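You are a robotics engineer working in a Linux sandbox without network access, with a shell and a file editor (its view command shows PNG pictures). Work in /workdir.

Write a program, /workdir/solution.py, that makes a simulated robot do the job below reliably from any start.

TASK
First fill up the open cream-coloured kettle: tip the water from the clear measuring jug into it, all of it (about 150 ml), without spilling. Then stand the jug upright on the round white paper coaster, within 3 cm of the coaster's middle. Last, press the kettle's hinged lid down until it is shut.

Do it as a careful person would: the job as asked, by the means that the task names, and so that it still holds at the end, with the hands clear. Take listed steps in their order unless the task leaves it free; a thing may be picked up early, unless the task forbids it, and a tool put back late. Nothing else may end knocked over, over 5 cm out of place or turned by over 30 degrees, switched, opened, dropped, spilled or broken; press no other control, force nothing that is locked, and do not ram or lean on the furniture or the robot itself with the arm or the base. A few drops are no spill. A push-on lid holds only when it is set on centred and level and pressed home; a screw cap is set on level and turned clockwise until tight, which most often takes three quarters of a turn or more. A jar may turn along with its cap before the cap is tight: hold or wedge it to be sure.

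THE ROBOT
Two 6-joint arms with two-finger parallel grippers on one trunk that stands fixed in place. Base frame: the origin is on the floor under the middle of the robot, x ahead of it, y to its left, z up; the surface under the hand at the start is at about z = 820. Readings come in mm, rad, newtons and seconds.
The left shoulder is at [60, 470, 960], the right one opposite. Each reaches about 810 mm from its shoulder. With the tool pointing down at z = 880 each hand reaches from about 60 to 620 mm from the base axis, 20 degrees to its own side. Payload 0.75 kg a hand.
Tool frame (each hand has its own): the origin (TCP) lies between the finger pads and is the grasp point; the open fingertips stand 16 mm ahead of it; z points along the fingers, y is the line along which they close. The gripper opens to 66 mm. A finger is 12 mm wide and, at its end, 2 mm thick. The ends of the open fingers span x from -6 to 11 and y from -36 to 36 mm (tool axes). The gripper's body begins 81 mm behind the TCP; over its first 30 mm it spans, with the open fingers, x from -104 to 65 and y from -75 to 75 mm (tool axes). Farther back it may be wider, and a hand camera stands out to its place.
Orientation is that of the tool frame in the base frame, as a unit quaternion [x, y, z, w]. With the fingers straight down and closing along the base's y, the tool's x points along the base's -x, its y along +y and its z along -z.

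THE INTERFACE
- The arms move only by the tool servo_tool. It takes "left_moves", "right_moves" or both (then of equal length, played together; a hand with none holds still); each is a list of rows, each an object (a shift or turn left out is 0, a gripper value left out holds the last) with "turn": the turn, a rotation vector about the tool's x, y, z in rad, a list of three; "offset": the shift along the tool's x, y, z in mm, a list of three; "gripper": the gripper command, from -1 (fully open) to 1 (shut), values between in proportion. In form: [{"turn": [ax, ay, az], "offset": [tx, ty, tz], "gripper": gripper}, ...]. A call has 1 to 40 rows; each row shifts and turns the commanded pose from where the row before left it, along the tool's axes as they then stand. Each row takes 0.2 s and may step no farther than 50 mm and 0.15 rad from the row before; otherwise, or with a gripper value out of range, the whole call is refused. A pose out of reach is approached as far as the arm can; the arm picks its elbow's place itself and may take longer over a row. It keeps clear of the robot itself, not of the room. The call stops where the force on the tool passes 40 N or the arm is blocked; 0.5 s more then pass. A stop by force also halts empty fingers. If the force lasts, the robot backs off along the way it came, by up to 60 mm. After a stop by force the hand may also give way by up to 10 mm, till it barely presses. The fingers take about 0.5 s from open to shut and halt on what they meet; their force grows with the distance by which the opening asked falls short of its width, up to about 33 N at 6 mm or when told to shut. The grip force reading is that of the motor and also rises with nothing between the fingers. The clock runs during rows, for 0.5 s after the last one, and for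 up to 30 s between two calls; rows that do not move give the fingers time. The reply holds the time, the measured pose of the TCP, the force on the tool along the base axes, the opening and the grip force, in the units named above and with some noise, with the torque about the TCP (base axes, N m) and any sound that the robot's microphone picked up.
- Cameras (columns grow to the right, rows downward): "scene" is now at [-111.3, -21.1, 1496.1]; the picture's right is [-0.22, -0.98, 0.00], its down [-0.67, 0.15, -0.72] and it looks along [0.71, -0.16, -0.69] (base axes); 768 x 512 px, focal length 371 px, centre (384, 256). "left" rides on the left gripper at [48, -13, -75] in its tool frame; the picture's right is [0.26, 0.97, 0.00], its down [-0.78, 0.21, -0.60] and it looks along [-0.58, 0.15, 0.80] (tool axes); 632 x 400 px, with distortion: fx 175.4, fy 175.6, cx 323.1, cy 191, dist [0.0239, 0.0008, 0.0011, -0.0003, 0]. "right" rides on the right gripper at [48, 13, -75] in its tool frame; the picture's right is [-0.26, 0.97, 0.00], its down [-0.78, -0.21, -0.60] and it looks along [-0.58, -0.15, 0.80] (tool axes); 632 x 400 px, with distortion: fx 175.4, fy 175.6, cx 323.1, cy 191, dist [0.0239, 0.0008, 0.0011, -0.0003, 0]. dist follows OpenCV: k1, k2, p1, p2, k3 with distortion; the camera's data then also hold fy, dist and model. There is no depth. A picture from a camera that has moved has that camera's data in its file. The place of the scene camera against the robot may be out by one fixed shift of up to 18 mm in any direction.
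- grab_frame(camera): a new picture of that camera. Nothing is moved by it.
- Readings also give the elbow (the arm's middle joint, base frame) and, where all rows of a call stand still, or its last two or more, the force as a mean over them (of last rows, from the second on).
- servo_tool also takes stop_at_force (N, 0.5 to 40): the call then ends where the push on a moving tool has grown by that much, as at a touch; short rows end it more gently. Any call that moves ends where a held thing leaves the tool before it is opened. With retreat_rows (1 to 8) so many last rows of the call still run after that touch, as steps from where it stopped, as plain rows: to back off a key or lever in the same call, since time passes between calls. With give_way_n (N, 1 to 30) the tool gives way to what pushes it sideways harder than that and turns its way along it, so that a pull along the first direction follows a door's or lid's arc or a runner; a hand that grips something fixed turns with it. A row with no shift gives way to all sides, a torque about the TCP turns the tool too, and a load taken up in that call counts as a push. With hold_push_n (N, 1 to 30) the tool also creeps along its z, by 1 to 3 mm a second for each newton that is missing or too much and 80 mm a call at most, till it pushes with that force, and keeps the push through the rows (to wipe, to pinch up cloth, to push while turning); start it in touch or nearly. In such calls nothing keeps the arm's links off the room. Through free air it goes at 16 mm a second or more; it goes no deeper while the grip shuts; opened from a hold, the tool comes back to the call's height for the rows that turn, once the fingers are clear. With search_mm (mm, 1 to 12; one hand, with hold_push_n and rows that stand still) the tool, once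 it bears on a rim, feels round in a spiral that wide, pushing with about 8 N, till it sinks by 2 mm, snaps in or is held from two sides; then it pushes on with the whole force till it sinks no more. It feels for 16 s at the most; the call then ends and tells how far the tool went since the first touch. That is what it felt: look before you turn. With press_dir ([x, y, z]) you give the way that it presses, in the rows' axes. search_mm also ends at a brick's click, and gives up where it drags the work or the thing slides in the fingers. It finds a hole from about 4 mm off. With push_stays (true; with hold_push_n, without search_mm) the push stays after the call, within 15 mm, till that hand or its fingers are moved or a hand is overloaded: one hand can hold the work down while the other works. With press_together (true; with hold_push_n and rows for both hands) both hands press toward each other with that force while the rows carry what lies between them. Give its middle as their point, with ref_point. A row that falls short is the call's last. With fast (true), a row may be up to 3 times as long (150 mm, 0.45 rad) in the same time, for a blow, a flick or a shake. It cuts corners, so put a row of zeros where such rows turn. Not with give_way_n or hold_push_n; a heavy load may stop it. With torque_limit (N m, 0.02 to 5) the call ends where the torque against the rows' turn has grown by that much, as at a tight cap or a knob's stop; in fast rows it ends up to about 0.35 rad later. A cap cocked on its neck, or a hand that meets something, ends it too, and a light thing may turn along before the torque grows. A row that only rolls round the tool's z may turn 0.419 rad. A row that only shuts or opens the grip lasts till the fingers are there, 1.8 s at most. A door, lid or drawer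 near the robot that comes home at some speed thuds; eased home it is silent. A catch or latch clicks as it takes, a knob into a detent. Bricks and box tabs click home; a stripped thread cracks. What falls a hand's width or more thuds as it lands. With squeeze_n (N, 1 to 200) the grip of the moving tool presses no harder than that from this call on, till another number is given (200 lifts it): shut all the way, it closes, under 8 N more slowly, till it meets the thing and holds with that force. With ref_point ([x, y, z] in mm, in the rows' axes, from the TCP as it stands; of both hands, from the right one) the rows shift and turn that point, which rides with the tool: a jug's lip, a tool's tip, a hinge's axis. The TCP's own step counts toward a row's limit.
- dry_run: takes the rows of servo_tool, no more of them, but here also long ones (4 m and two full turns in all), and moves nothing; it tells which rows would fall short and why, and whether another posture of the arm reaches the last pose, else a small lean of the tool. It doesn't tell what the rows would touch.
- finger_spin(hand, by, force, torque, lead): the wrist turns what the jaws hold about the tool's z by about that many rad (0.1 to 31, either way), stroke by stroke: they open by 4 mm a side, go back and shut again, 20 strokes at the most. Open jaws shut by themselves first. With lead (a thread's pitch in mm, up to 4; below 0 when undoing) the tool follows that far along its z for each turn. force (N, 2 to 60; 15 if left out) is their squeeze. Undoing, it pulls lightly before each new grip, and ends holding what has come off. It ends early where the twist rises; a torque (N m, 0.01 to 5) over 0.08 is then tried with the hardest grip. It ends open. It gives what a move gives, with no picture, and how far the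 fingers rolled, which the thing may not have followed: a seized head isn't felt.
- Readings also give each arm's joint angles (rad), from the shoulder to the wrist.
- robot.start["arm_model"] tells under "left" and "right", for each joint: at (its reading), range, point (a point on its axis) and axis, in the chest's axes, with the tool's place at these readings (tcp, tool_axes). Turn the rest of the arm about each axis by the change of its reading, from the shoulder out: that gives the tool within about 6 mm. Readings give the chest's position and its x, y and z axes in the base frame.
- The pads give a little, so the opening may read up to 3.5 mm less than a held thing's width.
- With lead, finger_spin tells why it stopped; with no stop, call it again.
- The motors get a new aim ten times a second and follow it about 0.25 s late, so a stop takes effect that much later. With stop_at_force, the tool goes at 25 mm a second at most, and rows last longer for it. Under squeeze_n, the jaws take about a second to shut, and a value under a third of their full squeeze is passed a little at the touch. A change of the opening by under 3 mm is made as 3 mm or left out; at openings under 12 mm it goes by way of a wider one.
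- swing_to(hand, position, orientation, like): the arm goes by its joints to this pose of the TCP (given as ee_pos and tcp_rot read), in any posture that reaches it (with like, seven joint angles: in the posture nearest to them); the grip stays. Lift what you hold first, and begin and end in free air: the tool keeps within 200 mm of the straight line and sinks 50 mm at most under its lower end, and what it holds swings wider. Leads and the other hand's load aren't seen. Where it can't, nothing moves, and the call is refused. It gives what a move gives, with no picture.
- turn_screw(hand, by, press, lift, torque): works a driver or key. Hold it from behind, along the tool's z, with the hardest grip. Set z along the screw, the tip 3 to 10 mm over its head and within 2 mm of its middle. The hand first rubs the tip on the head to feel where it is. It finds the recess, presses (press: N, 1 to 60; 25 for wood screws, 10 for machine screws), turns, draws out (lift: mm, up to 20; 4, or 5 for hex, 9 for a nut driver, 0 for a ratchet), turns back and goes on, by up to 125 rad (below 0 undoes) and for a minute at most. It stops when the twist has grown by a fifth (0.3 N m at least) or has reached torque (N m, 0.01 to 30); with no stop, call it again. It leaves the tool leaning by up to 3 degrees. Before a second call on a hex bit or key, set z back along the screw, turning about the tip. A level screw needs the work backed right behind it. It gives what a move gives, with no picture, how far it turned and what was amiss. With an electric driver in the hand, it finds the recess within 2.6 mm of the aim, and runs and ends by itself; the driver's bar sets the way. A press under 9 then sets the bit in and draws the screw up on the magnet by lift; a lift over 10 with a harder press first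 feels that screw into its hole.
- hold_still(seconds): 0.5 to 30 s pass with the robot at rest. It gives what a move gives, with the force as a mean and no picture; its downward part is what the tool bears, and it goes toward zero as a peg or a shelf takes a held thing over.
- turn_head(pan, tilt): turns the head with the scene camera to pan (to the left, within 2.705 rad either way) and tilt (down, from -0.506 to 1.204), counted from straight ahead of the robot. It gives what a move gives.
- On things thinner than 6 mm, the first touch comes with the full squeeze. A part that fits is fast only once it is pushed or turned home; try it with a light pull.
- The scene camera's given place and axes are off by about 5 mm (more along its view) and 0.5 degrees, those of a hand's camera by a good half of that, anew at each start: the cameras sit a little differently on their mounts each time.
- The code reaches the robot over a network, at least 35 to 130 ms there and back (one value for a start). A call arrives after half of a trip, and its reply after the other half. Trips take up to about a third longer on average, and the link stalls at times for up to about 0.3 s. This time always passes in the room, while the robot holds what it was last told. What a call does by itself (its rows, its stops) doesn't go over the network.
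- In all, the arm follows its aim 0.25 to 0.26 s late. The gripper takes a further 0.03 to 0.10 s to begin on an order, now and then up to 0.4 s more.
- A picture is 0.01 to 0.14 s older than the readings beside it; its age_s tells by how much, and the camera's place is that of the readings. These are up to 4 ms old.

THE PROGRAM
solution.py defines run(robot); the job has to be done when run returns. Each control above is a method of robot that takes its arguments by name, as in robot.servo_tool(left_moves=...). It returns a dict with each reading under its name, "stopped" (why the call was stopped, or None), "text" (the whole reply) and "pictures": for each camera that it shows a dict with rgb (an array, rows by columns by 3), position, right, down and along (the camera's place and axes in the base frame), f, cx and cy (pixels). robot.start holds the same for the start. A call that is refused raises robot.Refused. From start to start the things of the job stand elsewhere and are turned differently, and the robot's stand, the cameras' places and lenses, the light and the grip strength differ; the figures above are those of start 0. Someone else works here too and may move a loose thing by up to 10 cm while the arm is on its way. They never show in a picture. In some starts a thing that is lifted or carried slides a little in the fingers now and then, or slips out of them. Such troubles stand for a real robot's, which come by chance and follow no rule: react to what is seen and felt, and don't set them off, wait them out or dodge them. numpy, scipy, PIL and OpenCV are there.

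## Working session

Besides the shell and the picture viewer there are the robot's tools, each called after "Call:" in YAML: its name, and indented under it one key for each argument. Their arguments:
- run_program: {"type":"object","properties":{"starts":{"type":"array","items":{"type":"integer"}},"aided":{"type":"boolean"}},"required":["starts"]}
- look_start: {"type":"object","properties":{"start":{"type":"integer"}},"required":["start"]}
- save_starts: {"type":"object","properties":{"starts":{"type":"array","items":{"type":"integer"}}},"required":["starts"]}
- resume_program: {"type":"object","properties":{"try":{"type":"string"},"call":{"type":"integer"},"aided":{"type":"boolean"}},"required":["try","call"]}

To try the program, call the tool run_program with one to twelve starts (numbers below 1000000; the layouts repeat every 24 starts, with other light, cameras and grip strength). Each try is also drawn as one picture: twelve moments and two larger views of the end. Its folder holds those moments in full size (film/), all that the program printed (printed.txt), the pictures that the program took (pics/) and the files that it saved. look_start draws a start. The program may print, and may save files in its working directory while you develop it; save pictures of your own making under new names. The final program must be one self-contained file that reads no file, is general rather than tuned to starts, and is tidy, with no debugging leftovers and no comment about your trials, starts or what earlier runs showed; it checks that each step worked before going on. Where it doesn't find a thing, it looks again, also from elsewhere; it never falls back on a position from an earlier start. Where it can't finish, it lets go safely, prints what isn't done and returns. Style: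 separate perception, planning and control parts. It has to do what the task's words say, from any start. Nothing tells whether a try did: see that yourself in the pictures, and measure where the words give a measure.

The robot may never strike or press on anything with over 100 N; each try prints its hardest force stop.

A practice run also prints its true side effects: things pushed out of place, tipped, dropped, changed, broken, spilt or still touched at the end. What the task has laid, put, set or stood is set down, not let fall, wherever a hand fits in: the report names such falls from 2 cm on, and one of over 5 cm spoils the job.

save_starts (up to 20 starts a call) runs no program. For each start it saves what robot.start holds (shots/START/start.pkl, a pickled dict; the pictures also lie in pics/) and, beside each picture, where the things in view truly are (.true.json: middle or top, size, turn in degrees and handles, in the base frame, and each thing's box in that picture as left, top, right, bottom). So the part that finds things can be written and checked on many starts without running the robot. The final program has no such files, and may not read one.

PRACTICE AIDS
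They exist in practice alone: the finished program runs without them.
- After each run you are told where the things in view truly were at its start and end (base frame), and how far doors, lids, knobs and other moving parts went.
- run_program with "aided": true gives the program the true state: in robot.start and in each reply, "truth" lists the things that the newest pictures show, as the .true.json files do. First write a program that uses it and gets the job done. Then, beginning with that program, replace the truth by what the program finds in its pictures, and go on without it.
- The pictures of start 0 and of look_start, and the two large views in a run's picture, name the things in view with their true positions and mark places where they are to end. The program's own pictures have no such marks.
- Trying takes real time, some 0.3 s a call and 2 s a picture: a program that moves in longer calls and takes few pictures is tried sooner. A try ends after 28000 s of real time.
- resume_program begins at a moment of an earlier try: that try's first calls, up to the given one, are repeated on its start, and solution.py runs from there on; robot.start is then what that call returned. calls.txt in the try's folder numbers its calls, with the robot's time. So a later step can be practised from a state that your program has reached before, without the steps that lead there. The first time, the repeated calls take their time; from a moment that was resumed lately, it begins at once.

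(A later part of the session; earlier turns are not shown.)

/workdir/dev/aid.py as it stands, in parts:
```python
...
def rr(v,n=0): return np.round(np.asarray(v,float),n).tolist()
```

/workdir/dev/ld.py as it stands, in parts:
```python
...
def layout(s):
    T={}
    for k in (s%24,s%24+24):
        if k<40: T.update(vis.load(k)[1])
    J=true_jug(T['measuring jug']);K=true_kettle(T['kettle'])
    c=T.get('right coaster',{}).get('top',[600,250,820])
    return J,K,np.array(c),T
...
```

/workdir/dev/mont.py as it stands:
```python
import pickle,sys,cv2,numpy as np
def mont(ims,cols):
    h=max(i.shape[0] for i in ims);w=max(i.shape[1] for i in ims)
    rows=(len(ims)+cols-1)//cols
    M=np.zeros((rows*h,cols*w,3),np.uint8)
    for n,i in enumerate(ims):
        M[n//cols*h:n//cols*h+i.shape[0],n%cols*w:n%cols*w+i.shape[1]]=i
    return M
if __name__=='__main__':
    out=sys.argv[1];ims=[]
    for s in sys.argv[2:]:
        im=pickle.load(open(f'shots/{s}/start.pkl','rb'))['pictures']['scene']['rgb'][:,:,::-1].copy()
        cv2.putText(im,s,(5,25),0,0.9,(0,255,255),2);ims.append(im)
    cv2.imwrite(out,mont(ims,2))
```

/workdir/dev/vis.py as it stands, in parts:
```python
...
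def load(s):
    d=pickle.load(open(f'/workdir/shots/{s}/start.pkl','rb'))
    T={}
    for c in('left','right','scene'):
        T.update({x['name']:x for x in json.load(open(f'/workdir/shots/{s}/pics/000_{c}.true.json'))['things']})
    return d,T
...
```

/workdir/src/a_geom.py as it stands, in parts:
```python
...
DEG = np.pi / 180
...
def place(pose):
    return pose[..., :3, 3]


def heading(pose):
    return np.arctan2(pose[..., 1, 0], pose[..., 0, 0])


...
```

```bash
cd /workdir && cat src/e_ctrl.py dev/aid.py dev/e5.py
```

```text
# ======================================================================================
# Control
# ======================================================================================

class Trouble(Exception):
    """A step did not work."""


def resample(path, speed, spin):
    """Poses 0.2 s apart along a path, starting and ending gently."""
    steps = untwist(inverse(path[:-1]) @ path[1:])
    effort = np.r_[0, np.cumsum(np.maximum(norm(steps[:, :3]) / speed, norm(steps[:, 3:]) / spin) + 1e-6)]
    count = int(np.ceil(effort[-1] / 0.2)) + 2
    pace = np.minimum(np.minimum(np.arange(1, count + 1), np.arange(count, 0, -1)), 3)
    at = np.interp(np.cumsum(pace) / pace.sum() * effort[-1], effort, np.arange(len(path)))
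    index = np.minimum(at.astype(int), len(path) - 2)
    return path[index] @ twist(steps[index] * (at - index)[:, None])


class Rig:
    """The robot's arms, head and cameras. It tracks the commanded poses, which the soft arms trail."""

    def __init__(self, robot):
        self.robot, self.state = robot, robot.start
        self.aim = {hand: self.tool(hand) for hand in HANDS}
        self.home = dict(self.aim)

    def tool(self, hand):
        pose = shift(self.state[hand + "_ee_pos"])
        pose[:3, :3] = Rotation.from_quat(self.state[hand + "_tcp_rot"]).as_matrix()
        return pose

    def width(self, hand):
        return self.state[hand + "_grip_width"]

    def squeeze(self, hand):
        return self.state[hand + "_finger_force"]

    def force(self, hand):
        return np.array(self.state[hand + "_contact_force"])

    def lag(self, hand):
        return gap_between(self.tool(hand), self.aim[hand])

    def picture(self, camera):
        return self.robot.grab_frame(camera=camera)["pictures"][camera]

    def wait(self, seconds):
        self.state = self.robot.hold_still(seconds=seconds)

    def play(self, hand, aims, opening=None, **options):
        """Send commanded poses, one a row. Returns why the arm stopped or fell short, or None."""
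        for first in range(0, len(aims), 40):
            part = aims[first:first + 40]
            steps = untwist(inverse(np.concatenate([self.aim[hand][None], part[:-1]])) @ part)
            rows = [{"offset": step[:3].tolist(), "turn": step[3:].tolist()} for step in steps]
            if opening is not None:
                rows[0]["gripper"] = float(np.clip(1 - opening / 33, -1, 1))
            self.state = self.robot.servo_tool(**{hand + "_moves": rows}, **options)
            self.aim[hand] = part[-1]
            why = self.state["stopped"] or ("out of reach" if "out of reach" in self.state["text"] else None)
            if why:
                self.aim[hand] = self.tool(hand)
                return why
        return None

    def follow(self, hand, path, speed=160.0, spin=0.55, keep_lag=0.0, opening=None, **options):
        """Lead the tool from where it is along the path; keep_lag is the share of its present lag to allow for."""
        path = np.concatenate([self.tool(hand)[None], np.reshape(path, (-1, 4, 4))])
        poses = resample(path, speed, spin)
        share = np.linspace(1, keep_lag, len(poses) + 1)[1:, None]
        return self.play(hand, nudged(poses, share * self.lag(hand)), opening, **options)

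    def settle(self, hand, goal, within=2.5, tries=4):
        """Correct the command until the reading is at the goal."""
        for _ in range(tries):
            if norm(gap_between(self.tool(hand), goal) * [1, 1, 1, 120, 120, 120]) < within:
                break
            why = self.follow(hand, goal, speed=60, spin=0.3, keep_lag=1.0)
            if why:
                return why
        return None

    def set_fingers(self, hand, opening):
        self.play(hand, np.array([self.aim[hand]] * 4), opening)
import pickle
class Spy:
    """Records every call, for offline work."""
    def __init__(s,robot):
        s.r=robot; s.start=robot.start; s.Refused=robot.Refused; s.log=[('start','',{},robot.start)]; s.tag=''
    def __getattr__(s,n):
        def f(**k):
            d=getattr(s.r,n)(**k); s.log.append((n,s.tag,k,d))
            if 'clock' in d:
                extra=[l for l in d['text'].split('\n') if not l.startswith(('left_','right_','chest','head','clock','left joints','right joints'))]
                if extra or d['stopped']: print('     NOTE',len(s.log)-1,d['stopped'],extra)
            return d
        return f
    def truth(s,name,fresh=False):
        for n,t,k,d in s.log[::-1]:
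            for x in (d.get('truth') or []):
                if x['name']==name: return x
            if fresh and d.get('truth'): return None
    def save(s): pickle.dump(s.log,open('log.pkl','wb'))
def true_kettle(k): return standing(*k['centre'][:2],k['yaw']*DEG+np.pi,820)@shift([31.5,0,0])
def true_jug(j,guess=None):
    c,h=np.array(j['centre']),np.array(j['handles'][0])
    if guess is None: return standing(c[0],c[1],j['yaw']*DEG+np.pi,c[2]-72.5)@shift([11.5,0,0])
    from scipy.optimize import least_squares
    def P(v): return nudged(guess,np.r_[0,0,0,v])
    def f(v):
        R=P(v)[:3,:3]
        yaw=np.arctan2(-R[1,0],-R[0,0])
        return np.r_[R@[-80,0,7.5]-(h-c),(np.arccos(R[2,2])/DEG-j['tilt'])*1.5,wrap(yaw-j['yaw']*DEG)/DEG*np.hypot(R[0,0],R[1,0])*1.5,v*3]
    J=P(least_squares(f,np.zeros(3)).x); J[:3,3]=c-J[:3,:3]@[-11.5,0,72.5]; return J
def rr(v,n=0): return np.round(np.asarray(v,float),n).tolist()
def spots_of(J,K):
    p=place(J)[:2];g=np.array([(x,y) for x in(0,-50,-100,50,100,150) for y in (0,-60,-120,30)])+p
    return g[g[:,0]>=min(p[0],place(K)[0])]
def looking_pose(hand, space, target, avoid_az=None):
    az,dip,dist=[x.ravel() for x in np.meshgrid(np.arange(-180,180,10)*DEG,np.array([15,30,45])*DEG,[240,290,340])]
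    P=shift(target)@pointing(az,dip)@shift(vec(-48,0,-dist))
    room=np.minimum(space.room(P),1.5)
    sc=room*2-abs(np.cos(az-avoid_az))*2-abs(np.cos(az-np.arctan2(target[1],target[0]+110)))-abs(dist-290)/200-dip
    return P[sc.argmax()]
def run(robot):
    robot=Spy(robot); rig=Rig(robot)
    def shot(tag,*cams):
        robot.tag=tag
        for c in cams: rig.picture(c)
    def rep(tag,h,goal):
        print(tag,h,'t',rig.state['clock'],'err',rr(gap_between(goal,rig.tool(h))*[1,1,1,57,57,57],1),'lag',rr(rig.lag(h)*[1,1,1,57,57,57],1),'F',rr(rig.force(h)),'w',rig.width(h),rig.squeeze(h))
    def dev(h,held):
        Jr=rig.tool(h)@inverse(held); Jt=true_jug(robot.truth('measuring jug'),Jr)
        print('      true-read at tcp',rr(gap_between(Jr@held,Jt@held)*[1,1,1,57,57,57],1),'lip',rr(apply(Jt,JUG_LIP[None])[0]-apply(Jr,JUG_LIP[None])[0]),'tilt',rr(lean(Jt)/DEG)); return Jr,Jt
    def take(h,g,K):
        J=true_jug(robot.truth('measuring jug')); G=J@g.pose; pre=G@shift([0,0,-APPROACH-10])
        path,room=Space(h,K,J).free_path(rig.tool(h),pre); print('free room',room)
        rig.follow(h,path,speed=200,spin=0.65,opening=36 if g.on_handle else 50); rep('pre',h,pre); shot('pre',h,'scene')
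        J2=true_jug(robot.truth('measuring jug')); print('   moved',rr(place(J2)-place(J)),rr((heading(J2)-heading(J))/DEG))
        mid=G@shift([0,0,-35]); rig.follow(h,mid,speed=60,keep_lag=1); rep('mid',h,mid); rig.settle(h,mid); rep('mid',h,mid); shot('mid',h)
        rig.follow(h,G,speed=50,keep_lag=1); rep('at',h,G); shot('at',h)
        rig.set_fingers(h,0); rep('shut',h,G); shot('shut',h,'scene')
        held=g.pose; dev(h,held)
        up=shift(LIFT*UP)@G; rig.follow(h,shift(15*UP)@up,speed=50); rep('lift',h,up); shot('lift',h,'scene'); dev(h,held)
        return held
    def put(h,held,K,T):
        S=Space(h,K); path,room=S.carry_path(held,rig.tool(h)@inverse(held),shift((LIFT+15)*UP)@T); print('carry room',room)
        rig.follow(h,path,speed=130,spin=0.45,keep_lag=0.5); rep('above',h,path[-1]); goal=shift(LIFT*UP)@T@held; rig.settle(h,goal); rep('above',h,goal)
        shot('above',h,'scene'); dev(h,held)
        goal=shift(-5*UP)@T@held; rig.follow(h,goal,speed=30); rep('down',h,goal); shot('down','scene'); dev(h,held)
        rig.set_fingers(h,36); rep('open',h,goal)
        rig.follow(h,goal@shift([0,0,-APPROACH]),speed=70,keep_lag=1); shot('off',h,'scene'); J=true_jug(robot.truth('measuring jug')); print('   stands',rr(place(J)-place(T)))
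        path,room=Space(h,K,J).free_path(rig.tool(h),rig.home[h]); rig.follow(h,path,speed=200,spin=0.65,opening=66); shot('home','scene')
    try:
        J=true_jug(robot.truth('measuring jug')); K=true_kettle(robot.truth('kettle')); spots=spots_of(J,K)
        m=plan_pour(J,K,spots,True)
        if m.target is not None:
            put(m.hand,take(m.hand,m.grip,K),K,m.target); J=true_jug(robot.truth('measuring jug')); m=plan_pour(J,K,spots,False)
        h,g=m.hand,m.grip; held=take(h,g,K); K=true_kettle(robot.truth('kettle')); S=Space(h,K)
        Jh=rig.tool(h)@inverse(held); po=choose_pour(S,g,Jh); print('pour',rr(wrap(po.azimuth-heading(K))/DEG),po.lip,po.margin)
        path,room=way_to_pour(S,g,Jh,po); print('room',room)
        rig.follow(h,path,speed=130,spin=0.45,keep_lag=0.5); rep('entry',h,path[-1]); rig.settle(h,path[-1]); rep('entry',h,path[-1])
        o=other(h); So=Space(o,K,None,path[-1]); V=looking_pose(o,So,apply(K,np.array([[0,0,190.]]))[0],po.azimuth)
        pth,room=So.free_path(rig.tool(o),V); print('observer',rr(place(V)),room); rig.follow(o,pth,speed=200,spin=0.65)
        fix=np.zeros(6)
        tips=np.r_[45,45,58,70,80,90,103]*DEG
        for a,b in zip(tips[:-1],tips[1:]):
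            ps=nudged(pour_poses(K,po.azimuth,po.lip,np.linspace(a,b,4)[1:])@held,fix)
            rig.follow(h,ps,speed=40,spin=0.1,keep_lag=1); rep('tip%d'%round(b/DEG),h,ps[-1]); shot('tip%d'%round(b/DEG),o,'scene',*([h] if b<60*DEG else []))
            Jr,Jt=dev(h,held); lip=apply(inverse(K)@Jt,JUG_LIP[None])[0]; print('      lip in kettle frame',rr(lip))
            fix[:3]=apply(Jr,JUG_LIP[None])[0]-apply(Jt,JUG_LIP[None])[0]
        rig.wait(2); shot('end',o,'scene')
        rig.follow(h,nudged(pour_poses(K,po.azimuth,po.lip,np.linspace(b,45*DEG,10)[1:])@held,fix),speed=80,spin=0.4,keep_lag=0.8); shot('back',o,'scene')
        pth,room=Space(o,K,None,rig.tool(h)).free_path(rig.tool(o),rig.home[o]); rig.follow(o,pth,speed=200,spin=0.65)
        c=robot.truth('right coaster'); c=c and np.array(c['top'])
        Jh=rig.tool(h)@inverse(held); T=plan_onto_coaster(S,g,Jh,c)
        if T is None:
            T=plan_hand_over(S,g,Jh,c,spots); put(h,held,K,T); J=true_jug(robot.truth('measuring jug')); m=plan_to_coaster(J,K,c,spots); h=m.hand; held=take(h,m.grip,K); T=m.target
        put(h,held,K,T)
        K=true_kettle(robot.truth('kettle')); J=true_jug(robot.truth('measuring jug'))
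        h,O,side=plan_lid(K,J,{x:rig.tool(x) for x in HANDS},LID_OPEN); print(h,O[:3,2],side)
        P=lid_push_poses(K,O,side,PUSH_ANGLES); st=shift(40*UP)@P[0]
        path,room=Space(h,K,J).free_path(rig.tool(h),st); print(room)
        rig.follow(h,path,speed=200,spin=0.65,opening=0); rep('st',h,st); shot('st',h,'scene')
        rig.follow(h,P[0],speed=60); rig.settle(h,P[0]); rep('p0',h,P[0]); shot('p0',h,'scene')
        rig.follow(h,P[1:4],speed=35,keep_lag=1); rep('a70',h,P[3]); shot('a70',h,'scene'); print(robot.truth('kettle lid')['now'])
        rig.follow(h,P[4:-1],speed=50,keep_lag=1); rep('a12',h,P[-2]); shot('a12',h,'scene'); print(robot.truth('kettle lid')['now'])
        rig.follow(h,P[-1],speed=35,keep_lag=0); rep('a0',h,P[-1])
        for dz in (4,8,14,20,30):
            if 'click' in rig.state['text']: break
            g=shift(-dz*UP)@P[-1]; rig.play(h,blend(rig.aim[h],g,3)); rep('d%d'%dz,h,g)
        rig.follow(h,shift(80*UP)@P[-1],speed=60); shot('up',h,'scene')
        path,room=Space(h,K,J,opening=0).free_path(rig.tool(h),rig.home[h]); rig.follow(h,path,speed=200,spin=0.65,opening=66); shot('final','scene')
    finally:
        robot.save()
```

```bash
cd /workdir && cat dev/ld.py dev/p4.py dev/p5.py dev/feas.py dev/p2.py dev/show.py; ls shots/0 shots/0/pics; cat shots/0/pics/000_scene.true.json | head -150 | tr -d '\n ' ; cat runs/007_start0/printed.txt | head -120
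```

```text
import sys,glob,time;sys.path.insert(0,'/workdir/dev')
exec(''.join(open(f).read() for f in sorted(glob.glob('/workdir/src/[a-c]_*.py'))))
try: exec(''.join(open(f).read() for f in sorted(glob.glob('/workdir/src/[d-y]_*.py'))))
except Exception as e: print('LATER PARTS',repr(e))
exec(open('/workdir/dev/aid.py').read())
import vis,pickle,json
def layout(s):
    T={}
    for k in (s%24,s%24+24):
        if k<40: T.update(vis.load(k)[1])
    J=true_jug(T['measuring jug']);K=true_kettle(T['kettle'])
    c=T.get('right coaster',{}).get('top',[600,250,820])
    return J,K,np.array(c),T
def draw(view,pic,items,R=None,Z=3,label=''):
    im=(255*(pic['rgb'][:,:,::-1]/255.)**0.75).astype(np.uint8)
    pts=[np.transpose(view.pixels(m.points,p)) for m,p in items]
    if R:
        c=np.concatenate(pts);c=np.round((c.min(0)+c.max(0))/2)-R
        im=cv2.warpAffine(im,np.array([[Z,0,-c[0]*Z],[0,Z,-c[1]*Z]],float),(int(2*R*Z),int(2*R*Z)),flags=cv2.INTER_CUBIC)
    else:
        c=np.zeros(2);im=cv2.warpAffine(im,np.array([[Z,0,0],[0,Z,0]],float),(int(im.shape[1]*Z),int(im.shape[0]*Z)),flags=cv2.INTER_CUBIC)
    for P in pts:
        for u in np.clip((P-c)*Z,-9999,9999): cv2.circle(im,(int(u[0]*8),int(u[1]*8)),8,(0,0,255),-1,cv2.LINE_AA,3)
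    cv2.putText(im,label,(4,16),0,0.5,(0,255,255),1)
    return im
def frames(run):
    """(index, tag, camera, picture, truth dict, latest readings)"""
    L=pickle.load(open(glob.glob(f'/workdir/runs/{run}*/log.pkl')[0],'rb'));T={}
    for i,(n,t,k,d) in enumerate(L):
        if 'left_ee_pos' in d: st=d
        T=dict(T);T.update({x['name']:x for x in d.get('truth') or []})
        for c,p in (d.get('pictures') or {}).items(): yield i,t,c,p,T,st
def tool_of(st,h):
    T=shift(st[h+'_ee_pos']);T[:3,:3]=Rotation.from_quat(st[h+'_tcp_rot']).as_matrix();return T
from ld import *
for s in range(int(sys.argv[1]),40,2):
    t=time.time();d,T=vis.load(s);p=d['pictures']['scene'];v=View(p);J,K,c,T=layout(s);KL=kettle_looks(LID_OPEN)
    k=search(v,KL);sol=[solid(KL.opaque,k.pose)];j=search(v,JUG_LOOKS,sol);co=search(v,COASTER_LOOKS,sol,headings=1)
    mk=Match(v,KL,K);mj=Match(v,JUG_LOOKS,J)
    ch=best_change(lambda c,b:mk.pixels(shift(c)@K,b)+mj.pixels(shift(c)@J,b),[12,12,12],(4,2,1,0.5))
    kz=stood(v,KL,k.pose,(),(12,12,10,0.03))
    def e(f,P): return f'{rr((place(f.pose)-place(P))[:2])} {wrap(heading(f.pose)-heading(P))/DEG:.0f} q{f.quality:.2f}'
    print(s,'K',e(k,K),'J',e(j,J),'C',rr((place(co.pose)-c)[:2]),f'q{co.quality:.2f}','dz',rr(ch[2]),rr(kz.pose[2,3]-820),f'{time.time()-t:.1f}s',flush=True)
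from ld import *
ims=[]
for s in range(0,40):
    d,T=vis.load(s);p=d['pictures']['scene'];v=View(p);J,K,c,T=layout(s)
    j=stood(v,JUG_LOOKS,J,(),(12,12,0,0.03),(4,2,1));P=shift(c+place(j.pose)-place(J)-[0,3,0])
    P=stood(v,COASTER_LOOKS,P,[solid(from_jug,j.pose)],(4,4,0,0)).pose
    pts=square(42,6);pts=pts[norm(pts)<42];ring=60*toward(ROUND);sol=[solid(from_jug,j.pose)]
    a=apply(P,pts);b=apply(P,ring);va=in_sight(v,a,sol);vb=in_sight(v,b,sol)
    if va.mean()>0.2:
        print(s,round(va.mean(),2),*[ (np.percentile(v.sample(v.tones[t],a[va])-np.median(v.sample(v.tones[t],b[vb])),[10,30,50,70,90]).round(2)) for t in('dark','cool')], np.median(v.sample(v.tones['cool'],b[vb])).round(2))
    ims.append(draw(v,p,[(Match(v,COASTER_LOOKS,P,sol),P)],R=36,Z=2.5,label=str(s)))
cv2.imwrite('m1.png',vis.mont(ims,8))
from ld import *
def spots_of(J,K):
    p=place(J)[:2];g=np.array([(x,y) for x in(0,-50,-100,50,100,150) for y in (0,-60,-120,30)])+p
    return g[g[:,0]>=min(p[0],place(K)[0])]
def gi(g): return [i for i,x in enumerate(HANDLE_GRIPS+RIM_GRIPS) if x is g][0]
def ds(J): return (place(J)[:2].round().tolist(),round(heading(J)/DEG))
for s in map(int,sys.argv[1:] or range(24)):
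  J,K,c,T=layout(s);t=time.time();out=[];sp=spots_of(J,K)
  try:
    p=plan_pour(J,K,sp,True)
    if p.target is not None:
        out.append(f'STAGE {p.hand} g{gi(p.grip)} {ds(J)}->{ds(p.target)}');J=p.target;p=plan_pour(J,K,sp,False)
    h,g,_=p;S=Space(h,K);JL=shift(25*UP)@J;po=choose_pour(S,g,JL);w=pour_worth(S,[po],[g])[0,0]
    P0=pour_poses(K,po.azimuth,po.lip,POUR_TIPS)[0]
    path,room=S.carry_path(g.pose,JL,P0)
    out.append(f'pour {h} g{gi(g)} take {take_room(S,J,[g])[0]:.1f} w{w:.2f} m{po.margin:.0f} route {room:.1f}')
    tg=plan_onto_coaster(S,g,P0,c)
    if tg is None:
        tg=plan_hand_over(S,g,P0,c,sp);out.append(f'down {ds(tg)}')
        m=plan_to_coaster(tg,K,c,sp);out.append(f'{m.hand} g{gi(m.grip)} {ds(m.target)}')
    else: out.append(f'coaster {ds(tg)}')
  except Exception as e: out.append(repr(e))
  print(s,' | '.join(out),round(time.time()-t,1))
from ld import *
ims=[];t=time.time();out=[]
for r in ('007_start0','007_start4','007_start12','007_start14','005_start2'):
  for i,tag,c,p,T,st in frames(r):
    if c!='scene' and tag in('pre','mid','at'):
        tool=tool_of(st,c);v=hand_view(p,tool,st[c+'_grip_width']);J=true_jug(T['measuring jug']);piv=shift(place(tool))
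        P=J
        for blurs,sp in(((8,4,2,1),1),((2,1,0.5),0.4)):
            m=Match(v,P,jug_outline,'cool')
            ch=best_change(lambda c,b:m.pixels(piv@twist(c)@inverse(piv)@P,b),np.array([8,8,8,.05,.05,.05])*sp,blurs)
            P=piv@twist(ch)@inverse(piv)@P
        rel=untwist(inverse(piv)@P@inverse(J)@piv)
        print(r,i,tag,c,rr(rel*[1,1,1,57,57,57],1),round(float(m.quality(P)),2),round(m.length),round(time.time()-t,1))
        im=draw(v,p,[(m,P)],Z=1,label=f'{r} {i} {tag}');cs,_=cv2.findContours(v.clear,cv2.RETR_LIST,cv2.CHAIN_APPROX_NONE);cv2.drawContours(im,cs,-1,(0,200,0),1)
        ims.append(im);out.append((r,i,P))
pickle.dump(out,open('handfits.pkl','wb'))
cv2.imwrite('m1.png',vis.mont(ims[:12],3));cv2.imwrite('m2.png',vis.mont(ims[12:],3))
import sys;from vis import *
# show.py run out cols zoom R tag:cam ...
run,out,cols,Z,R=sys.argv[1:6];Z=float(Z);R=int(R)
import glob
L=pickle.load(open(glob.glob(f'/workdir/runs/{run}*/log.pkl')[0],'rb'));ims=[]
for spec in sys.argv[6:]:
    tag,cam,*r=spec.split(':')
    ps=[(d['pictures'][cam],d) for n,t,k,d in L if t==tag and cam in d.get('pictures',{})]
    p,d=ps[int(r[0]) if r else 0];im=p['rgb'][:,:,::-1]
    if R:
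        k=[x for x in L[0][3]['truth'] if x['name']=='kettle'][0]
        c=project(p,np.array(k['centre'])+[0,0,140]);im=cv2.getRectSubPix(np.ascontiguousarray(im),(2*R,2*R),tuple(map(float,c)))
    im=cv2.resize(im,None,fx=Z,fy=Z,interpolation=cv2.INTER_CUBIC);cv2.putText(im,spec,(5,20),0,0.6,(0,255,255),1);ims.append(im)
cv2.imwrite('/workdir/dev/'+out,mont(ims,int(cols)))
shots/0:
pics
start.pkl

shots/0/pics:
000_left.json
000_left.png
000_left.true.json
000_right.json
000_right.png
000_right.true.json
000_scene.json
000_scene.png
000_scene.true.json
{"time_s":0.0,"things":[{"name":"measuringjug","centre":[370.0,144.0,892.0],"size":[173.0,120.0,145.0],"yaw":-90.0,"tilt":0,"foot_top_z":[820.0,965.0],"handles":[[370.0,64.0,900.0]],"box":[184,280,292,371]},{"name":"kettle","centre":[475.0,-147.0,918.0],"size":[219.0,156.0,196.0],"yaw":11.0,"tilt":0,"foot_top_z":[820.0,1016.0],"handles":[[567.0,-130.0,933.0]],"box":[352,213,420,323]},{"name":"rightcoaster","top":[661.0,212.0,820.0],"size":[96.0,96.0],"yaw":-172.0},{"name":"kettlelid","centre":[496.0,-143.0,1076.0],"handles":[[517.0,-139.0,1096.0]],"moves":"turns","axis":[-0.19,0.98,0.0],"pivot":[504.0,-142.0,1019.0],"now":81.8,"shut_open":[0.0,82.0],"box":[346,168,403,216]},{"name":"cleaningcloth","centre":[447.0,348.0,823.0],"corners":[[557.0,456.0,823.0],[337.0,463.0,823.0],[331.0,245.0,823.0],[551.0,238.0,823.0]],"top_z":825.0,"own_corners":[[337.0,463.0,823.0],[331.0,245.0,823.0],[551.0,238.0,823.0],[557.0,456.0,823.0]],"lies_open":1.0,"box":[77,290,215,396]},{"name":"mirrorcloth","centre":[447.0,608.0,823.0],"corners":[[557.0,715.0,823.0],[337.0,723.0,823.0],[330.0,506.0,823.0],[550.0,498.0,823.0]],"top_z":825.0,"own_corners":[[337.0,723.0,823.0],[330.0,506.0,823.0],[550.0,498.0,823.0],[557.0,715.0,823.0]],"lies_open":1.0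,"box":[0,310,94,411]},{"name":"mug","centre":[630.0,440.0,867.0],"size":[116.0,78.0,95.0],"yaw":-20.0,"tilt":0,"foot_top_z":[820.0,915.0],"handles":[[680.0,422.0,875.0]],"box":[86,244,144,298]}]}free room 1.3942065517436955
pre right t 5.6 err [3.4, -3.4, -5.8, -1.2, -0.1, -0.5] lag [-3.4, 3.4, 5.8, 1.2, 0.1, 0.5] F [-1.0, -21.0, 3.0] w 36.0 0.0
   moved [0.0, 0.0, 0.0] 0.0
mid right t 7.3 err [-3.3, 1.1, 0.1, 0.1, -0.1, 0.2] lag [-0.1, 2.3, 5.6, 1.1, 0.1, 0.3] F [-4.0, -22.0, 4.0] w 36.0 0.0
mid right t 8.5 err [0.0, 1.0, 0.4, 0.3, -0.2, 0.2] lag [-0.1, 1.3, 5.2, 0.8, 0.4, 0.1] F [-2.0, -2.0, 4.0] w 36.0 0.1
at right t 10.4 err [-1.1, -1.4, -0.5, -0.1, 0.3, -0.2] lag [1.0, 2.7, 5.7, 0.9, 0.0, 0.3] F [-6.0, -22.0, 4.0] w 36.0 0.0
shut right t 12.0 err [-0.4, 0.2, 0.3, 0.8, 0.2, -0.2] lag [0.3, 1.1, 4.9, 0.0, 0.2, 0.3] F [-5.0, -18.0, 5.0] w 5.9 33.3
      true-read at tcp [1.0, -5.1, 0.9, -0.9, -0.2, -0.1] lip [1.0, -4.0, -2.0] tilt 0.0
lift right t 13.9 err [-0.5, -0.3, -16.5, -2.3, 0.3, 0.1] lag [0.5, 0.3, 31.5, 2.3, -0.3, -0.1] F [1.0, 6.0, -8.0] w 5.9 33.1
      true-read at tcp [1.4, -6.0, 0.8, -0.9, 2.1, -1.1] lip [6.0, -5.0, -2.0] tilt 4.0
pour 50.0 [-25.  -5. 266.] 19.410568276432844
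room 1.4849199181543529
entry right t 20.0 err [-2.4, 0.9, 15.1, 1.3, 0.2, 0.2] lag [2.7, -0.7, 0.7, -0.1, -0.4, -0.2] F [-1.0, 2.0, 2.0] w 5.6 32.9
entry right t 21.4 err [0.4, 0.4, -0.1, -0.3, 0.3, -0.4] lag [2.3, -1.1, 0.8, 0.1, -0.7, 0.2] F [-1.0, 2.0, 3.0] w 5.6 33.4
observer [212.0, -19.0, 1131.0] 1.7122113616237291
tip45 right t 26.5 err [1.1, 0.2, -1.6, -0.6, 0.2, -0.2] lag [0.9, -0.8, 3.3, 1.0, -0.9, 0.5] F [2.0, 6.0, 2.0] w 5.6 32.4
      true-read at tcp [-2.9, -4.7, -0.3, -2.6, 0.7, -0.0] lip [-4.0, -9.0, -7.0] tilt 48.0
      lip in kettle frame [-30.0, -14.0, 256.0]
tip58 right t 29.8 err [-1.3, 0.5, -1.6, 0.7, -0.3, 0.9] lag [2.2, -1.4, 4.9, 0.3, -0.6, -0.4] F [-6.0, -14.0, -9.0] w 5.2 33.1
      true-read at tcp [-5.0, -4.4, -0.2, -0.9, 1.4, -2.2] lip [-4.0, -9.0, -3.0] tilt 59.0
      lip in kettle frame [-26.0, -2.0, 270.0]
tip70 right t 33.4 err [0.7, 1.3, -0.5, 0.2, -0.0, -0.2] lag [1.5, -2.6, 5.4, 0.1, -0.6, -0.2] F [-7.0, -16.0, -10.0] w 5.2 32.9
      true-read at tcp [-4.5, -4.0, 0.5, -1.4, 1.3, -2.3] lip [-4.0, -10.0, -3.0] tilt 72.0
      lip in kettle frame [-25.0, -4.0, 267.0]
tip80 right t 36.4 err [-0.6, 0.4, 1.3, 0.0, -0.2, -0.2] lag [2.1, -3.0, 4.0, 0.1, -0.4, -0.0] F [-7.0, -17.0, -10.0] w 5.2 33.5
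      true-read at tcp [-5.2, -4.0, -0.1, -1.4, 1.4, -2.4] lip [-6.0, -9.0, -2.0] tilt 82.0
      lip in kettle frame [-27.0, -4.0, 268.0]
tip90 right t 39.3 err [-1.0, -0.7, -0.1, 0.0, -0.3, -0.1] lag [3.1, -2.3, 4.1, 0.0, -0.1, 0.1] F [-11.0, -17.0, -10.0] w 5.2 32.9
      true-read at tcp [-5.0, -4.9, 0.7, -0.7, 0.9, -4.4] lip [-5.0, -8.0, -0.0] tilt 91.0
      lip in kettle frame [-23.0, -5.0, 268.0]
tip103 right t 42.8 err [0.1, 1.5, 0.6, -0.1, 0.0, 0.0] lag [3.0, -3.7, 3.6, 0.1, -0.1, 0.0] F [-13.0, -23.0, -13.0] w 5.2 33.3
      true-read at tcp [-5.5, -3.2, 0.4, -0.8, 1.6, 0.2] lip [-11.0, -6.0, 0.0] tilt 105.0
      lip in kettle frame [-30.0, 0.0, 267.0]
carry room 1.5352970314142202
above right t 59.9 err [-0.1, -3.6, -1.2, -0.4, -0.1, 0.3] lag [-1.0, 0.1, 5.4, 1.3, -0.3, -0.1] F [-0.0, -9.0, 2.0] w 4.5 32.5
above right t 62.4 err [0.4, 0.6, -0.7, 0.1, -0.2, -0.1] lag [-2.2, 0.5, 9.0, 1.9, 0.1, 0.1] F [-3.0, -24.0, 1.0] w 4.5 33.1
      true-read at tcp [-7.1, -5.7, 2.8, -1.8, -2.2, -1.0] lip [-6.0, -4.0, -3.0] tilt 3.0
down right t 64.5 err [0.8, 1.2, 5.1, 1.0, -0.6, -0.2] lag [-0.8, -1.2, -5.1, -1.0, 0.6, 0.2] F [-3.0, -16.0, 7.0] w 4.5 33.0
      true-read at tcp [-6.7, -4.7, 2.9, -2.0, -1.0, -0.6] lip [-6.0, -3.0, -3.0] tilt 2.0
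open right t 67.0 err [0.6, 1.4, 5.4, 1.1, -0.7, -0.0] lag [-0.6, -1.4, -5.4, -1.1, 0.7, 0.0] F [-1.0, -6.0, 1.0] w 35.3 0.0
   stands [-3.0, -2.0, -0.0]
free room 1.6405619565858116
pre left t 80.4 err [3.3, 2.2, 2.5, -0.0, -0.3, 0.7] lag [-3.3, -2.2, -2.5, 0.0, 0.3, -0.7] F [0.0, -4.0, 5.0] w 36.0 0.0
   moved [0.0, 0.0, 0.0] 0.0
mid left t 82.2 err [-2.6, 1.6, -4.4, 0.9, 0.0, -0.2] lag [-0.8, -3.8, 1.8, -0.9, 0.3, -0.5] F [-4.0, 14.0, 5.0] w 36.0 0.1
mid left t 86.9 err [0.3, 0.3, -2.3, 0.3, 0.2, 0.3] lag [-1.8, -2.8, 13.0, -1.8, -0.2, -0.3] F [1.0, 3.0, -4.0] w 36.0 0.1
at left t 88.7 err [-0.9, 0.6, 10.7, -0.8, -0.4, 0.2] lag [-0.9, -3.4, 2.3, -1.0, 0.2, -0.4] F [-5.0, 14.0, 4.0] w 36.0 0.0
shut left t 90.3 err [-0.1, -0.3, 9.8, -1.0, -0.2, -0.1] lag [-1.7, -2.5, 3.2, -0.8, 0.1, -0.1] F [-3.0, 6.0, 4.0] w 9.1 32.8
      true-read at tcp [1.7, -10.2, -10.3, 2.0, 0.0, 2.0] lip [-4.0, -12.0, -4.0] tilt 1.0
lift left t 92.2 err [0.4, 2.8, -8.8, 2.5, 0.6, 0.1] lag [-0.4, -2.8, 23.8, -2.5, -0.6, -0.1] F [-0.0, 2.0, -12.0] w 9.1 32.6
      true-read at tcp [2.3, -9.5, -9.9, 1.4, 0.5, 2.1] lip [-3.0, -11.0, -6.0] tilt 4.0
carry room 1.7526510116488438
above left t 95.7 err [-1.5, -0.6, 4.6, -1.1, 0.5, 0.3] lag [1.3, -0.8, 7.3, -0.1, -0.8, -0.3] F [-18.0, 15.0, 2.0] w 9.1 32.5
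above left t 98.2 err [1.5, 0.1, 0.4, -0.1, -0.2, -0.2] lag [-2.3, -0.3, 2.0, 0.6, -0.3, 0.2] F [4.0, -2.0, 2.0] w 8.4 32.7
      true-read at tcp [-1.8, -10.4, -8.5, 2.0, -2.1, 1.5] lip [-8.0, -12.0, -3.0] tilt 3.0
down left t 100.5 err [0.4, -2.8, 10.8, 1.0, -1.0, -0.5] lag [-0.4, 2.8, -10.8, -1.0, 1.0, 0.5] F [-15.0, 10.0, 10.0] w 8.4 32.9
      true-read at tcp [-0.6, -10.4, -8.9, 2.9, 0.0, 1.4] lip [-5.0, -13.0, -1.0] tilt 4.0
open left t 102.1 err [1.3, -0.1, 1.4, 0.3, -0.4, 0.1] lag [-1.3, 0.1, -1.4, -0.3, 0.4, -0.1] F [-2.0, 1.0, 4.0] w 36.4 0.0
   stands [-3.0, -2.0, 0.0]
right [ 0.1830127   0.6830127  -0.70710678] 1
1.3916965658805216
st right t 115.0 err [-2.2, -0.8, -2.3, -0.8, 0.6, -0.4] lag [2.2, 0.8, 2.3, 0.8, -0.6, 0.4] F [-22.0, -9.0, -10.0] w 0.0 26.4
p0 right t 119.4 err [-0.3, 0.4, 0.6, 0.1, -0.2, 0.2] lag [-5.3, -4.4, 18.7, 1.2, -1.8, -0.4] F [26.0, 10.0, 9.0] w 0.0 25.7
a70 right t 122.1 err [1.4, -2.9, 4.4, 0.3, -0.2, -0.4] lag [-6.7, -1.5, 14.3, 0.9, -1.7, 0.0] F [20.0, 6.0, 7.0] w 0.0 25.5
2.8
a12 right t 125.0 err [-2.3, 0.0, 3.1, 0.0, -0.3, -0.2] lag [-4.4, -1.5, 11.2, 0.9, -1.4, 0.2] F [18.0, 5.0, 2.0] w 0.0 26.3
2.8
a0 right t 126.7 err [0.5, 0.7, 7.0, -0.2, -0.7, -0.2] lag [-0.5, -0.7, -7.0, 0.2, 0.7, 0.2] F [0.0, -1.0, 8.0] w 0.0 25.6
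     NOTE 103 None ['heard: click']
d4 right t 127.8 err [0.3, 0.5, 7.4, -0.2, -0.7, -0.1] lag [-0.3, -0.5, -7.4, 0.2, 0.7, 0.1] F [2.0, -2.0, 9.0] w 0.0 25.9
```

View /workdir/start0/pics/000_scene.png

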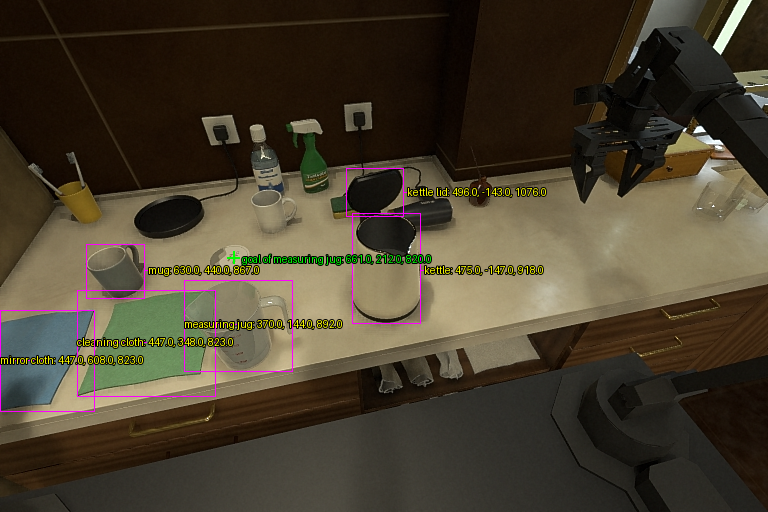

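```bash
cd /workdir/dev && cat vis.py && python3 - <<'E'
from ld import *
import collections
C=collections.Counter()
for s in range(40):
    d,T=vis.load(s); C.update(T.keys())
print(C)
for s in range(24):
    J,K,c,T=layout(s)
    print(s,'J',rr(place(J)[:2]),rr(heading(J)/DEG),'K',rr(place(K)[:2]),rr(heading(K)/DEG),'C',rr(c[:2]),{k:rr((v.get('centre') or v.get('top'))[:2]) for k,v in T.items() if k not in('measuring jug','kettle','kettle lid','right coaster')})
E
OMP_NUM_THREADS=1 OPENBLAS_NUM_THREADS=1 python3 feas.py
```

```text
import numpy as np,cv2,pickle,json
from scipy.spatial.transform import Rotation as Rot
from mont import mont
def project(pic,P):
    P=np.asarray(P,float)-np.asarray(pic['position'])
    x=P@pic['right'];y=P@pic['down'];z=P@pic['along']
    z=np.maximum(z,1e-3);x=x/z;y=y/z
    if 'dist' in pic:
        k1,k2,p1,p2,k3=pic['dist'];r=x*x+y*y;g=1+k1*r+k2*r*r+k3*r**3
        x,y=x*g+2*p1*x*y+p2*(r+2*x*x),y*g+p1*(r+2*y*y)+2*p2*x*y
    return np.stack([pic['f']*x+pic['cx'],pic.get('fy',pic['f'])*y+pic['cy']],-1)
def ray(pic,uv):
    uv=np.asarray(uv,float).reshape(-1,1,2)
    K=np.array([[pic['f'],0,pic['cx']],[0,pic.get('fy',pic['f']),pic['cy']],[0,0,1]])
    n=cv2.undistortPoints(uv,K,np.asarray(pic.get('dist',np.zeros(5)),float))[:,0]
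    return n[:,:1]*pic['right']+n[:,1:]*pic['down']+pic['along']
def onz(pic,uv,z):
    r=ray(pic,uv);p=np.asarray(pic['position']);return p+r*((z-p[2])/r[:,2:])
def load(s):
    d=pickle.load(open(f'/workdir/shots/{s}/start.pkl','rb'))
    T={}
    for c in('left','right','scene'):
        T.update({x['name']:x for x in json.load(open(f'/workdir/shots/{s}/pics/000_{c}.true.json'))['things']})
    return d,T
def Rz(a): return Rot.from_rotvec([0,0,a]).as_matrix()
def circle(r,z,n=60,x=0):
    a=np.linspace(0,2*np.pi,n);return np.c_[x+r*np.cos(a),r*np.sin(a),np.full(n,z)]
def overlay(pic,curves,centre,R,Z,gain=1.3,dots=False):
    im=pic['rgb'][:,:,::-1];c=np.round(centre).astype(int)
    M=np.array([[Z,0,-(c[0]-R)*Z],[0,Z,-(c[1]-R)*Z]],float)
    o=cv2.warpAffine(np.ascontiguousarray(im),M,(2*R*Z,2*R*Z),flags=cv2.INTER_CUBIC);o=np.clip(o*gain,0,255).astype(np.uint8)
    for P in curves:
        uv=(project(pic,P)-0.5-(c-R))*Z
        uv=np.clip(uv,-1e4,1e4)
        if dots:
            for u in uv: cv2.circle(o,(int(u[0]),int(u[1])),1,(0,0,255),-1)
        else: cv2.polylines(o,[np.round(uv*8).astype(np.int32)],False,(0,0,255),1,cv2.LINE_AA,3)
    return o
Counter({'measuring jug': 40, 'kettle': 40, 'kettle lid': 40, 'cleaning cloth': 40, 'mirror cloth': 38, 'mug': 36, 'right coaster': 33, 'kettle switch': 17, 'make-up mirror arm': 12, 'spent reed': 11, 'make-up mirror': 7, 'hair dryer': 1})
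0 J [370.0, 156.0] 90.0 K [444.0, -153.0] -169.0 C [661.0, 212.0] {'cleaning cloth': [447.0, 348.0], 'mirror cloth': [447.0, 608.0], 'mug': [630.0, 440.0], 'make-up mirror arm': [532.0, 632.0], 'make-up mirror': [583.0, 602.0]}
1 J [467.0, 32.0] 90.0 K [497.0, -257.0] -76.0 C [716.0, 202.0] {'mirror cloth': [447.0, 558.0], 'cleaning cloth': [447.0, 298.0], 'mug': [630.0, 390.0], 'make-up mirror arm': [532.0, 582.0]}
2 J [270.0, 176.0] 90.0 K [347.0, -92.0] -161.0 C [479.0, 226.0] {'cleaning cloth': [347.0, 398.0], 'mug': [530.0, 490.0], 'mirror cloth': [347.0, 658.0], 'spent reed': [650.0, -452.0]}
3 J [337.0, 182.0] 90.0 K [367.0, -43.0] 108.0 C [585.0, 259.0] {'cleaning cloth': [347.0, 398.0], 'mug': [530.0, 490.0], 'mirror cloth': [347.0, 658.0], 'spent reed': [650.0, -452.0]}
4 J [361.0, 124.0] 90.0 K [384.0, -167.0] -136.0 C [662.0, 180.0] {'cleaning cloth': [447.0, 348.0], 'mirror cloth': [447.0, 608.0], 'mug': [630.0, 440.0]}
5 J [379.0, 92.0] 90.0 K [376.0, -133.0] 116.0 C [596.0, 175.0] {'mirror cloth': [397.0, 558.0], 'cleaning cloth': [397.0, 298.0], 'kettle switch': [314.0, -225.0], 'mug': [580.0, 390.0]}
6 J [423.0, 192.0] 90.0 K [352.0, -56.0] 133.0 C [594.0, 316.0] {'cleaning cloth': [397.0, 398.0], 'mirror cloth': [397.0, 658.0], 'mug': [580.0, 490.0], 'kettle switch': [319.0, -163.0]}
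7 J [325.0, 42.0] 90.0 K [485.0, -172.0] -177.0 C [571.0, 193.0] {'make-up mirror arm': [482.0, 582.0], 'mirror cloth': [397.0, 558.0], 'cleaning cloth': [397.0, 298.0], 'make-up mirror': [533.0, 552.0], 'mug': [580.0, 390.0]}
8 J [329.0, 132.0] 90.0 K [455.0, -93.0] 75.0 C [542.0, 169.0] {'cleaning cloth': [397.0, 348.0], 'mirror cloth': [397.0, 608.0], 'mug': [580.0, 440.0]}
9 J [404.0, 176.0] 90.0 K [322.0, -94.0] 130.0 C [566.0, 258.0] {'cleaning cloth': [347.0, 398.0], 'mug': [530.0, 490.0], 'mirror cloth': [347.0, 658.0], 'kettle switch': [284.0, -199.0], 'spent reed': [650.0, -452.0]}
10 J [407.0, 116.0] 90.0 K [462.0, -148.0] 180.0 C [600.0, 250.0] {'make-up mirror arm': [532.0, 632.0], 'cleaning cloth': [447.0, 348.0], 'mirror cloth': [447.0, 608.0], 'mug': [630.0, 440.0], 'kettle switch': [518.0, -244.0], 'make-up mirror': [583.0, 602.0]}
11 J [285.0, 76.0] 90.0 K [275.0, -187.0] 175.0 C [555.0, 167.0] {'mirror cloth': [347.0, 558.0], 'kettle switch': [322.0, -288.0], 'mug': [530.0, 390.0], 'cleaning cloth': [347.0, 298.0], 'spent reed': [650.0, -552.0], 'hair dryer': [636.0, -355.0]}
12 J [452.0, 142.0] 90.0 K [522.0, -213.0] 131.0 C [735.0, 217.0] {'make-up mirror arm': [582.0, 632.0], 'kettle switch': [486.0, -318.0], 'cleaning cloth': [497.0, 348.0], 'mirror cloth': [497.0, 608.0]}
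13 J [447.0, 208.0] 90.0 K [477.0, -96.0] -82.0 C [611.0, 250.0] {'cleaning cloth': [497.0, 448.0]}
14 J [519.0, 94.0] 90.0 K [368.0, -132.0] 65.0 C [664.0, 221.0] {'make-up mirror arm': [482.0, 632.0], 'cleaning cloth': [397.0, 348.0], 'mirror cloth': [397.0, 608.0], 'mug': [580.0, 440.0], 'make-up mirror': [533.0, 602.0]}
15 J [310.0, 220.0] 90.0 K [358.0, -101.0] 120.0 C [595.0, 344.0] {'cleaning cloth': [397.0, 448.0], 'make-up mirror arm': [482.0, 732.0], 'mug': [580.0, 540.0], 'kettle switch': [303.0, -198.0], 'mirror cloth': [397.0, 708.0]}
16 J [300.0, 158.0] 90.0 K [420.0, -108.0] -83.0 C [624.0, 272.0] {'cleaning cloth': [347.0, 398.0], 'mug': [530.0, 490.0], 'mirror cloth': [347.0, 658.0], 'spent reed': [650.0, -452.0]}
17 J [324.0, 168.0] 90.0 K [376.0, -51.0] 124.0 C [495.0, 175.0] {'cleaning cloth': [347.0, 398.0], 'mug': [530.0, 490.0], 'mirror cloth': [347.0, 658.0], 'spent reed': [650.0, -452.0], 'kettle switch': [327.0, -151.0]}
18 J [422.0, 138.0] 90.0 K [343.0, -87.0] 119.0 C [570.0, 162.0] {'cleaning cloth': [397.0, 348.0], 'mirror cloth': [397.0, 608.0], 'mug': [580.0, 440.0], 'kettle switch': [285.0, -182.0]}
19 J [492.0, 202.0] 90.0 K [477.0, -101.0] -49.0 C [600.0, 250.0] {'cleaning cloth': [447.0, 398.0], 'mirror cloth': [447.0, 658.0], 'mug': [630.0, 490.0]}
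20 J [369.0, 196.0] 90.0 K [356.0, -115.0] 165.0 C [602.0, 335.0] {'cleaning cloth': [347.0, 398.0], 'mug': [530.0, 490.0], 'mirror cloth': [347.0, 658.0], 'kettle switch': [385.0, -223.0], 'spent reed': [650.0, -452.0]}
21 J [490.0, 112.0] 90.0 K [397.0, -193.0] -135.0 C [625.0, 280.0] {'make-up mirror arm': [482.0, 632.0], 'cleaning cloth': [397.0, 348.0], 'mirror cloth': [397.0, 608.0], 'mug': [580.0, 440.0], 'make-up mirror': [533.0, 602.0]}
22 J [277.0, 144.0] 90.0 K [395.0, -147.0] -105.0 C [482.0, 206.0] {'make-up mirror arm': [432.0, 682.0], 'cleaning cloth': [347.0, 398.0], 'mug': [530.0, 490.0], 'mirror cloth': [347.0, 658.0], 'spent reed': [650.0, -452.0]}
23 J [407.0, 150.0] 90.0 K [400.0, -158.0] -71.0 C [600.0, 250.0] {'cleaning cloth': [397.0, 348.0], 'mirror cloth': [397.0, 608.0], 'mug': [580.0, 440.0]}
0 pour right g0 take 0.9 w0.96 m24 route 1.4 | down ([370.0, 156.0], 105) | left g1 ([661.0, 212.0], 90) 1.8
1 pour right g1 take 1.0 w1.00 m29 route 1.4 | down ([467.0, 32.0], 75) | left g1 ([716.0, 202.0], 80) 1.9
2 pour left g1 take 1.0 w1.00 m29 route 1.3 | coaster ([479.0, 226.0], 0) 1.7
3 pour left g1 take 1.0 w0.80 m19 route 1.5 | coaster ([585.0, 259.0], 0) 1.7
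4 pour right g1 take 1.0 w1.00 m29 route 1.3 | down ([361.0, 124.0], 90) | left g1 ([662.0, 180.0], 90) 1.9
5 pour left g1 take 0.8 w0.69 m17 route 1.1 | coaster ([596.0, 175.0], 10) 2.2
6 pour left g2 take 0.4 w0.90 m24 route 1.4 | coaster ([594.0, 316.0], 0) 1.8
7 pour right g1 take 1.0 w0.80 m19 route 1.6 | down ([325.0, 42.0], 75) | left g1 ([571.0, 193.0], 70) 1.6
8 STAGE right g1 ([329.0, 132.0], 90)->([329.0, 162.0], 135) | pour left g9 take 1.0 w0.91 m29 route 1.2 | coaster ([542.0, 169.0], -90) 3.3
9 pour left g1 take 1.0 w0.96 m24 route 1.4 | coaster ([566.0, 258.0], 0) 1.9
10 pour right g1 take 1.0 w0.80 m19 route 1.5 | down ([407.0, 116.0], 90) | left g1 ([600.0, 250.0], 90) 1.8
11 pour left g2 take 0.6 w0.85 m29 route 1.2 | coaster ([555.0, 167.0], 20) 2.1
12 STAGE left g1 ([452.0, 142.0], 90)->([452.0, 142.0], 0) | pour right g9 take 1.0 w1.00 m29 route 1.6 | down ([452.0, 142.0], 0) | left g1 ([735.0, 217.0], 10) 3.2
13 STAGE left g1 ([447.0, 208.0], 90)->([447.0, 208.0], 105) | pour right g1 take 0.4 w1.00 m29 route 1.5 | down ([447.0, 208.0], 105) | left g1 ([611.0, 250.0], 90) 2.6
14 STAGE left g37 ([519.0, 94.0], 90)->([419.0, 124.0], 165) | pour left g8 take 1.2 w0.99 m31 route 1.0 | coaster ([664.0, 221.0], -80) 3.0
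15 pour left g1 take 1.0 w0.80 m19 route 1.3 | coaster ([595.0, 344.0], 0) 1.8
16 pour right g1 take 1.0 w1.00 m29 route 1.5 | down ([300.0, 158.0], 90) | left g1 ([624.0, 272.0], 90) 1.8
17 pour left g0 take 1.2 w0.96 m24 route 1.5 | coaster ([495.0, 175.0], 0) 2.1
18 STAGE left g36 ([422.0, 138.0], 90)->([422.0, 138.0], 75) | pour left g1 take 1.0 w0.86 m20 route 1.5 | coaster ([570.0, 162.0], 0) 2.6
19 AttributeError("'NoneType' object has no attribute 'target'") 1.0
20 pour left g1 take 1.0 w0.96 m29 route 1.1 | coaster ([602.0, 335.0], 0) 2.3
21 pour right g1 take 1.0 w1.00 m29 route 1.5 | down ([490.0, 112.0], 90) | left g1 ([625.0, 280.0], 90) 2.2
22 pour right g2 take 0.6 w1.00 m29 route 1.6 | down ([277.0, 144.0], 105) | left g1 ([482.0, 206.0], 90) 1.7
23 pour right g1 take 1.0 w1.00 m29 route 1.5 | down ([407.0, 150.0], 90) | left g1 ([600.0, 250.0], 90) 2.5
```

```bash
cd /workdir/dev && python3 - <<'E'
from ld import *
ims=[cv2.resize(vis.load(s)[0]['pictures']['scene']['rgb'][:,:,::-1],None,fx=0.65,fy=0.65,interpolation=cv2.INTER_AREA) for s in (1,3,8,9,10,12,13,14,18,19,23,5)]
cv2.imwrite('m1.png',vis.mont(ims,3))
E
```

```text
(no output)
```

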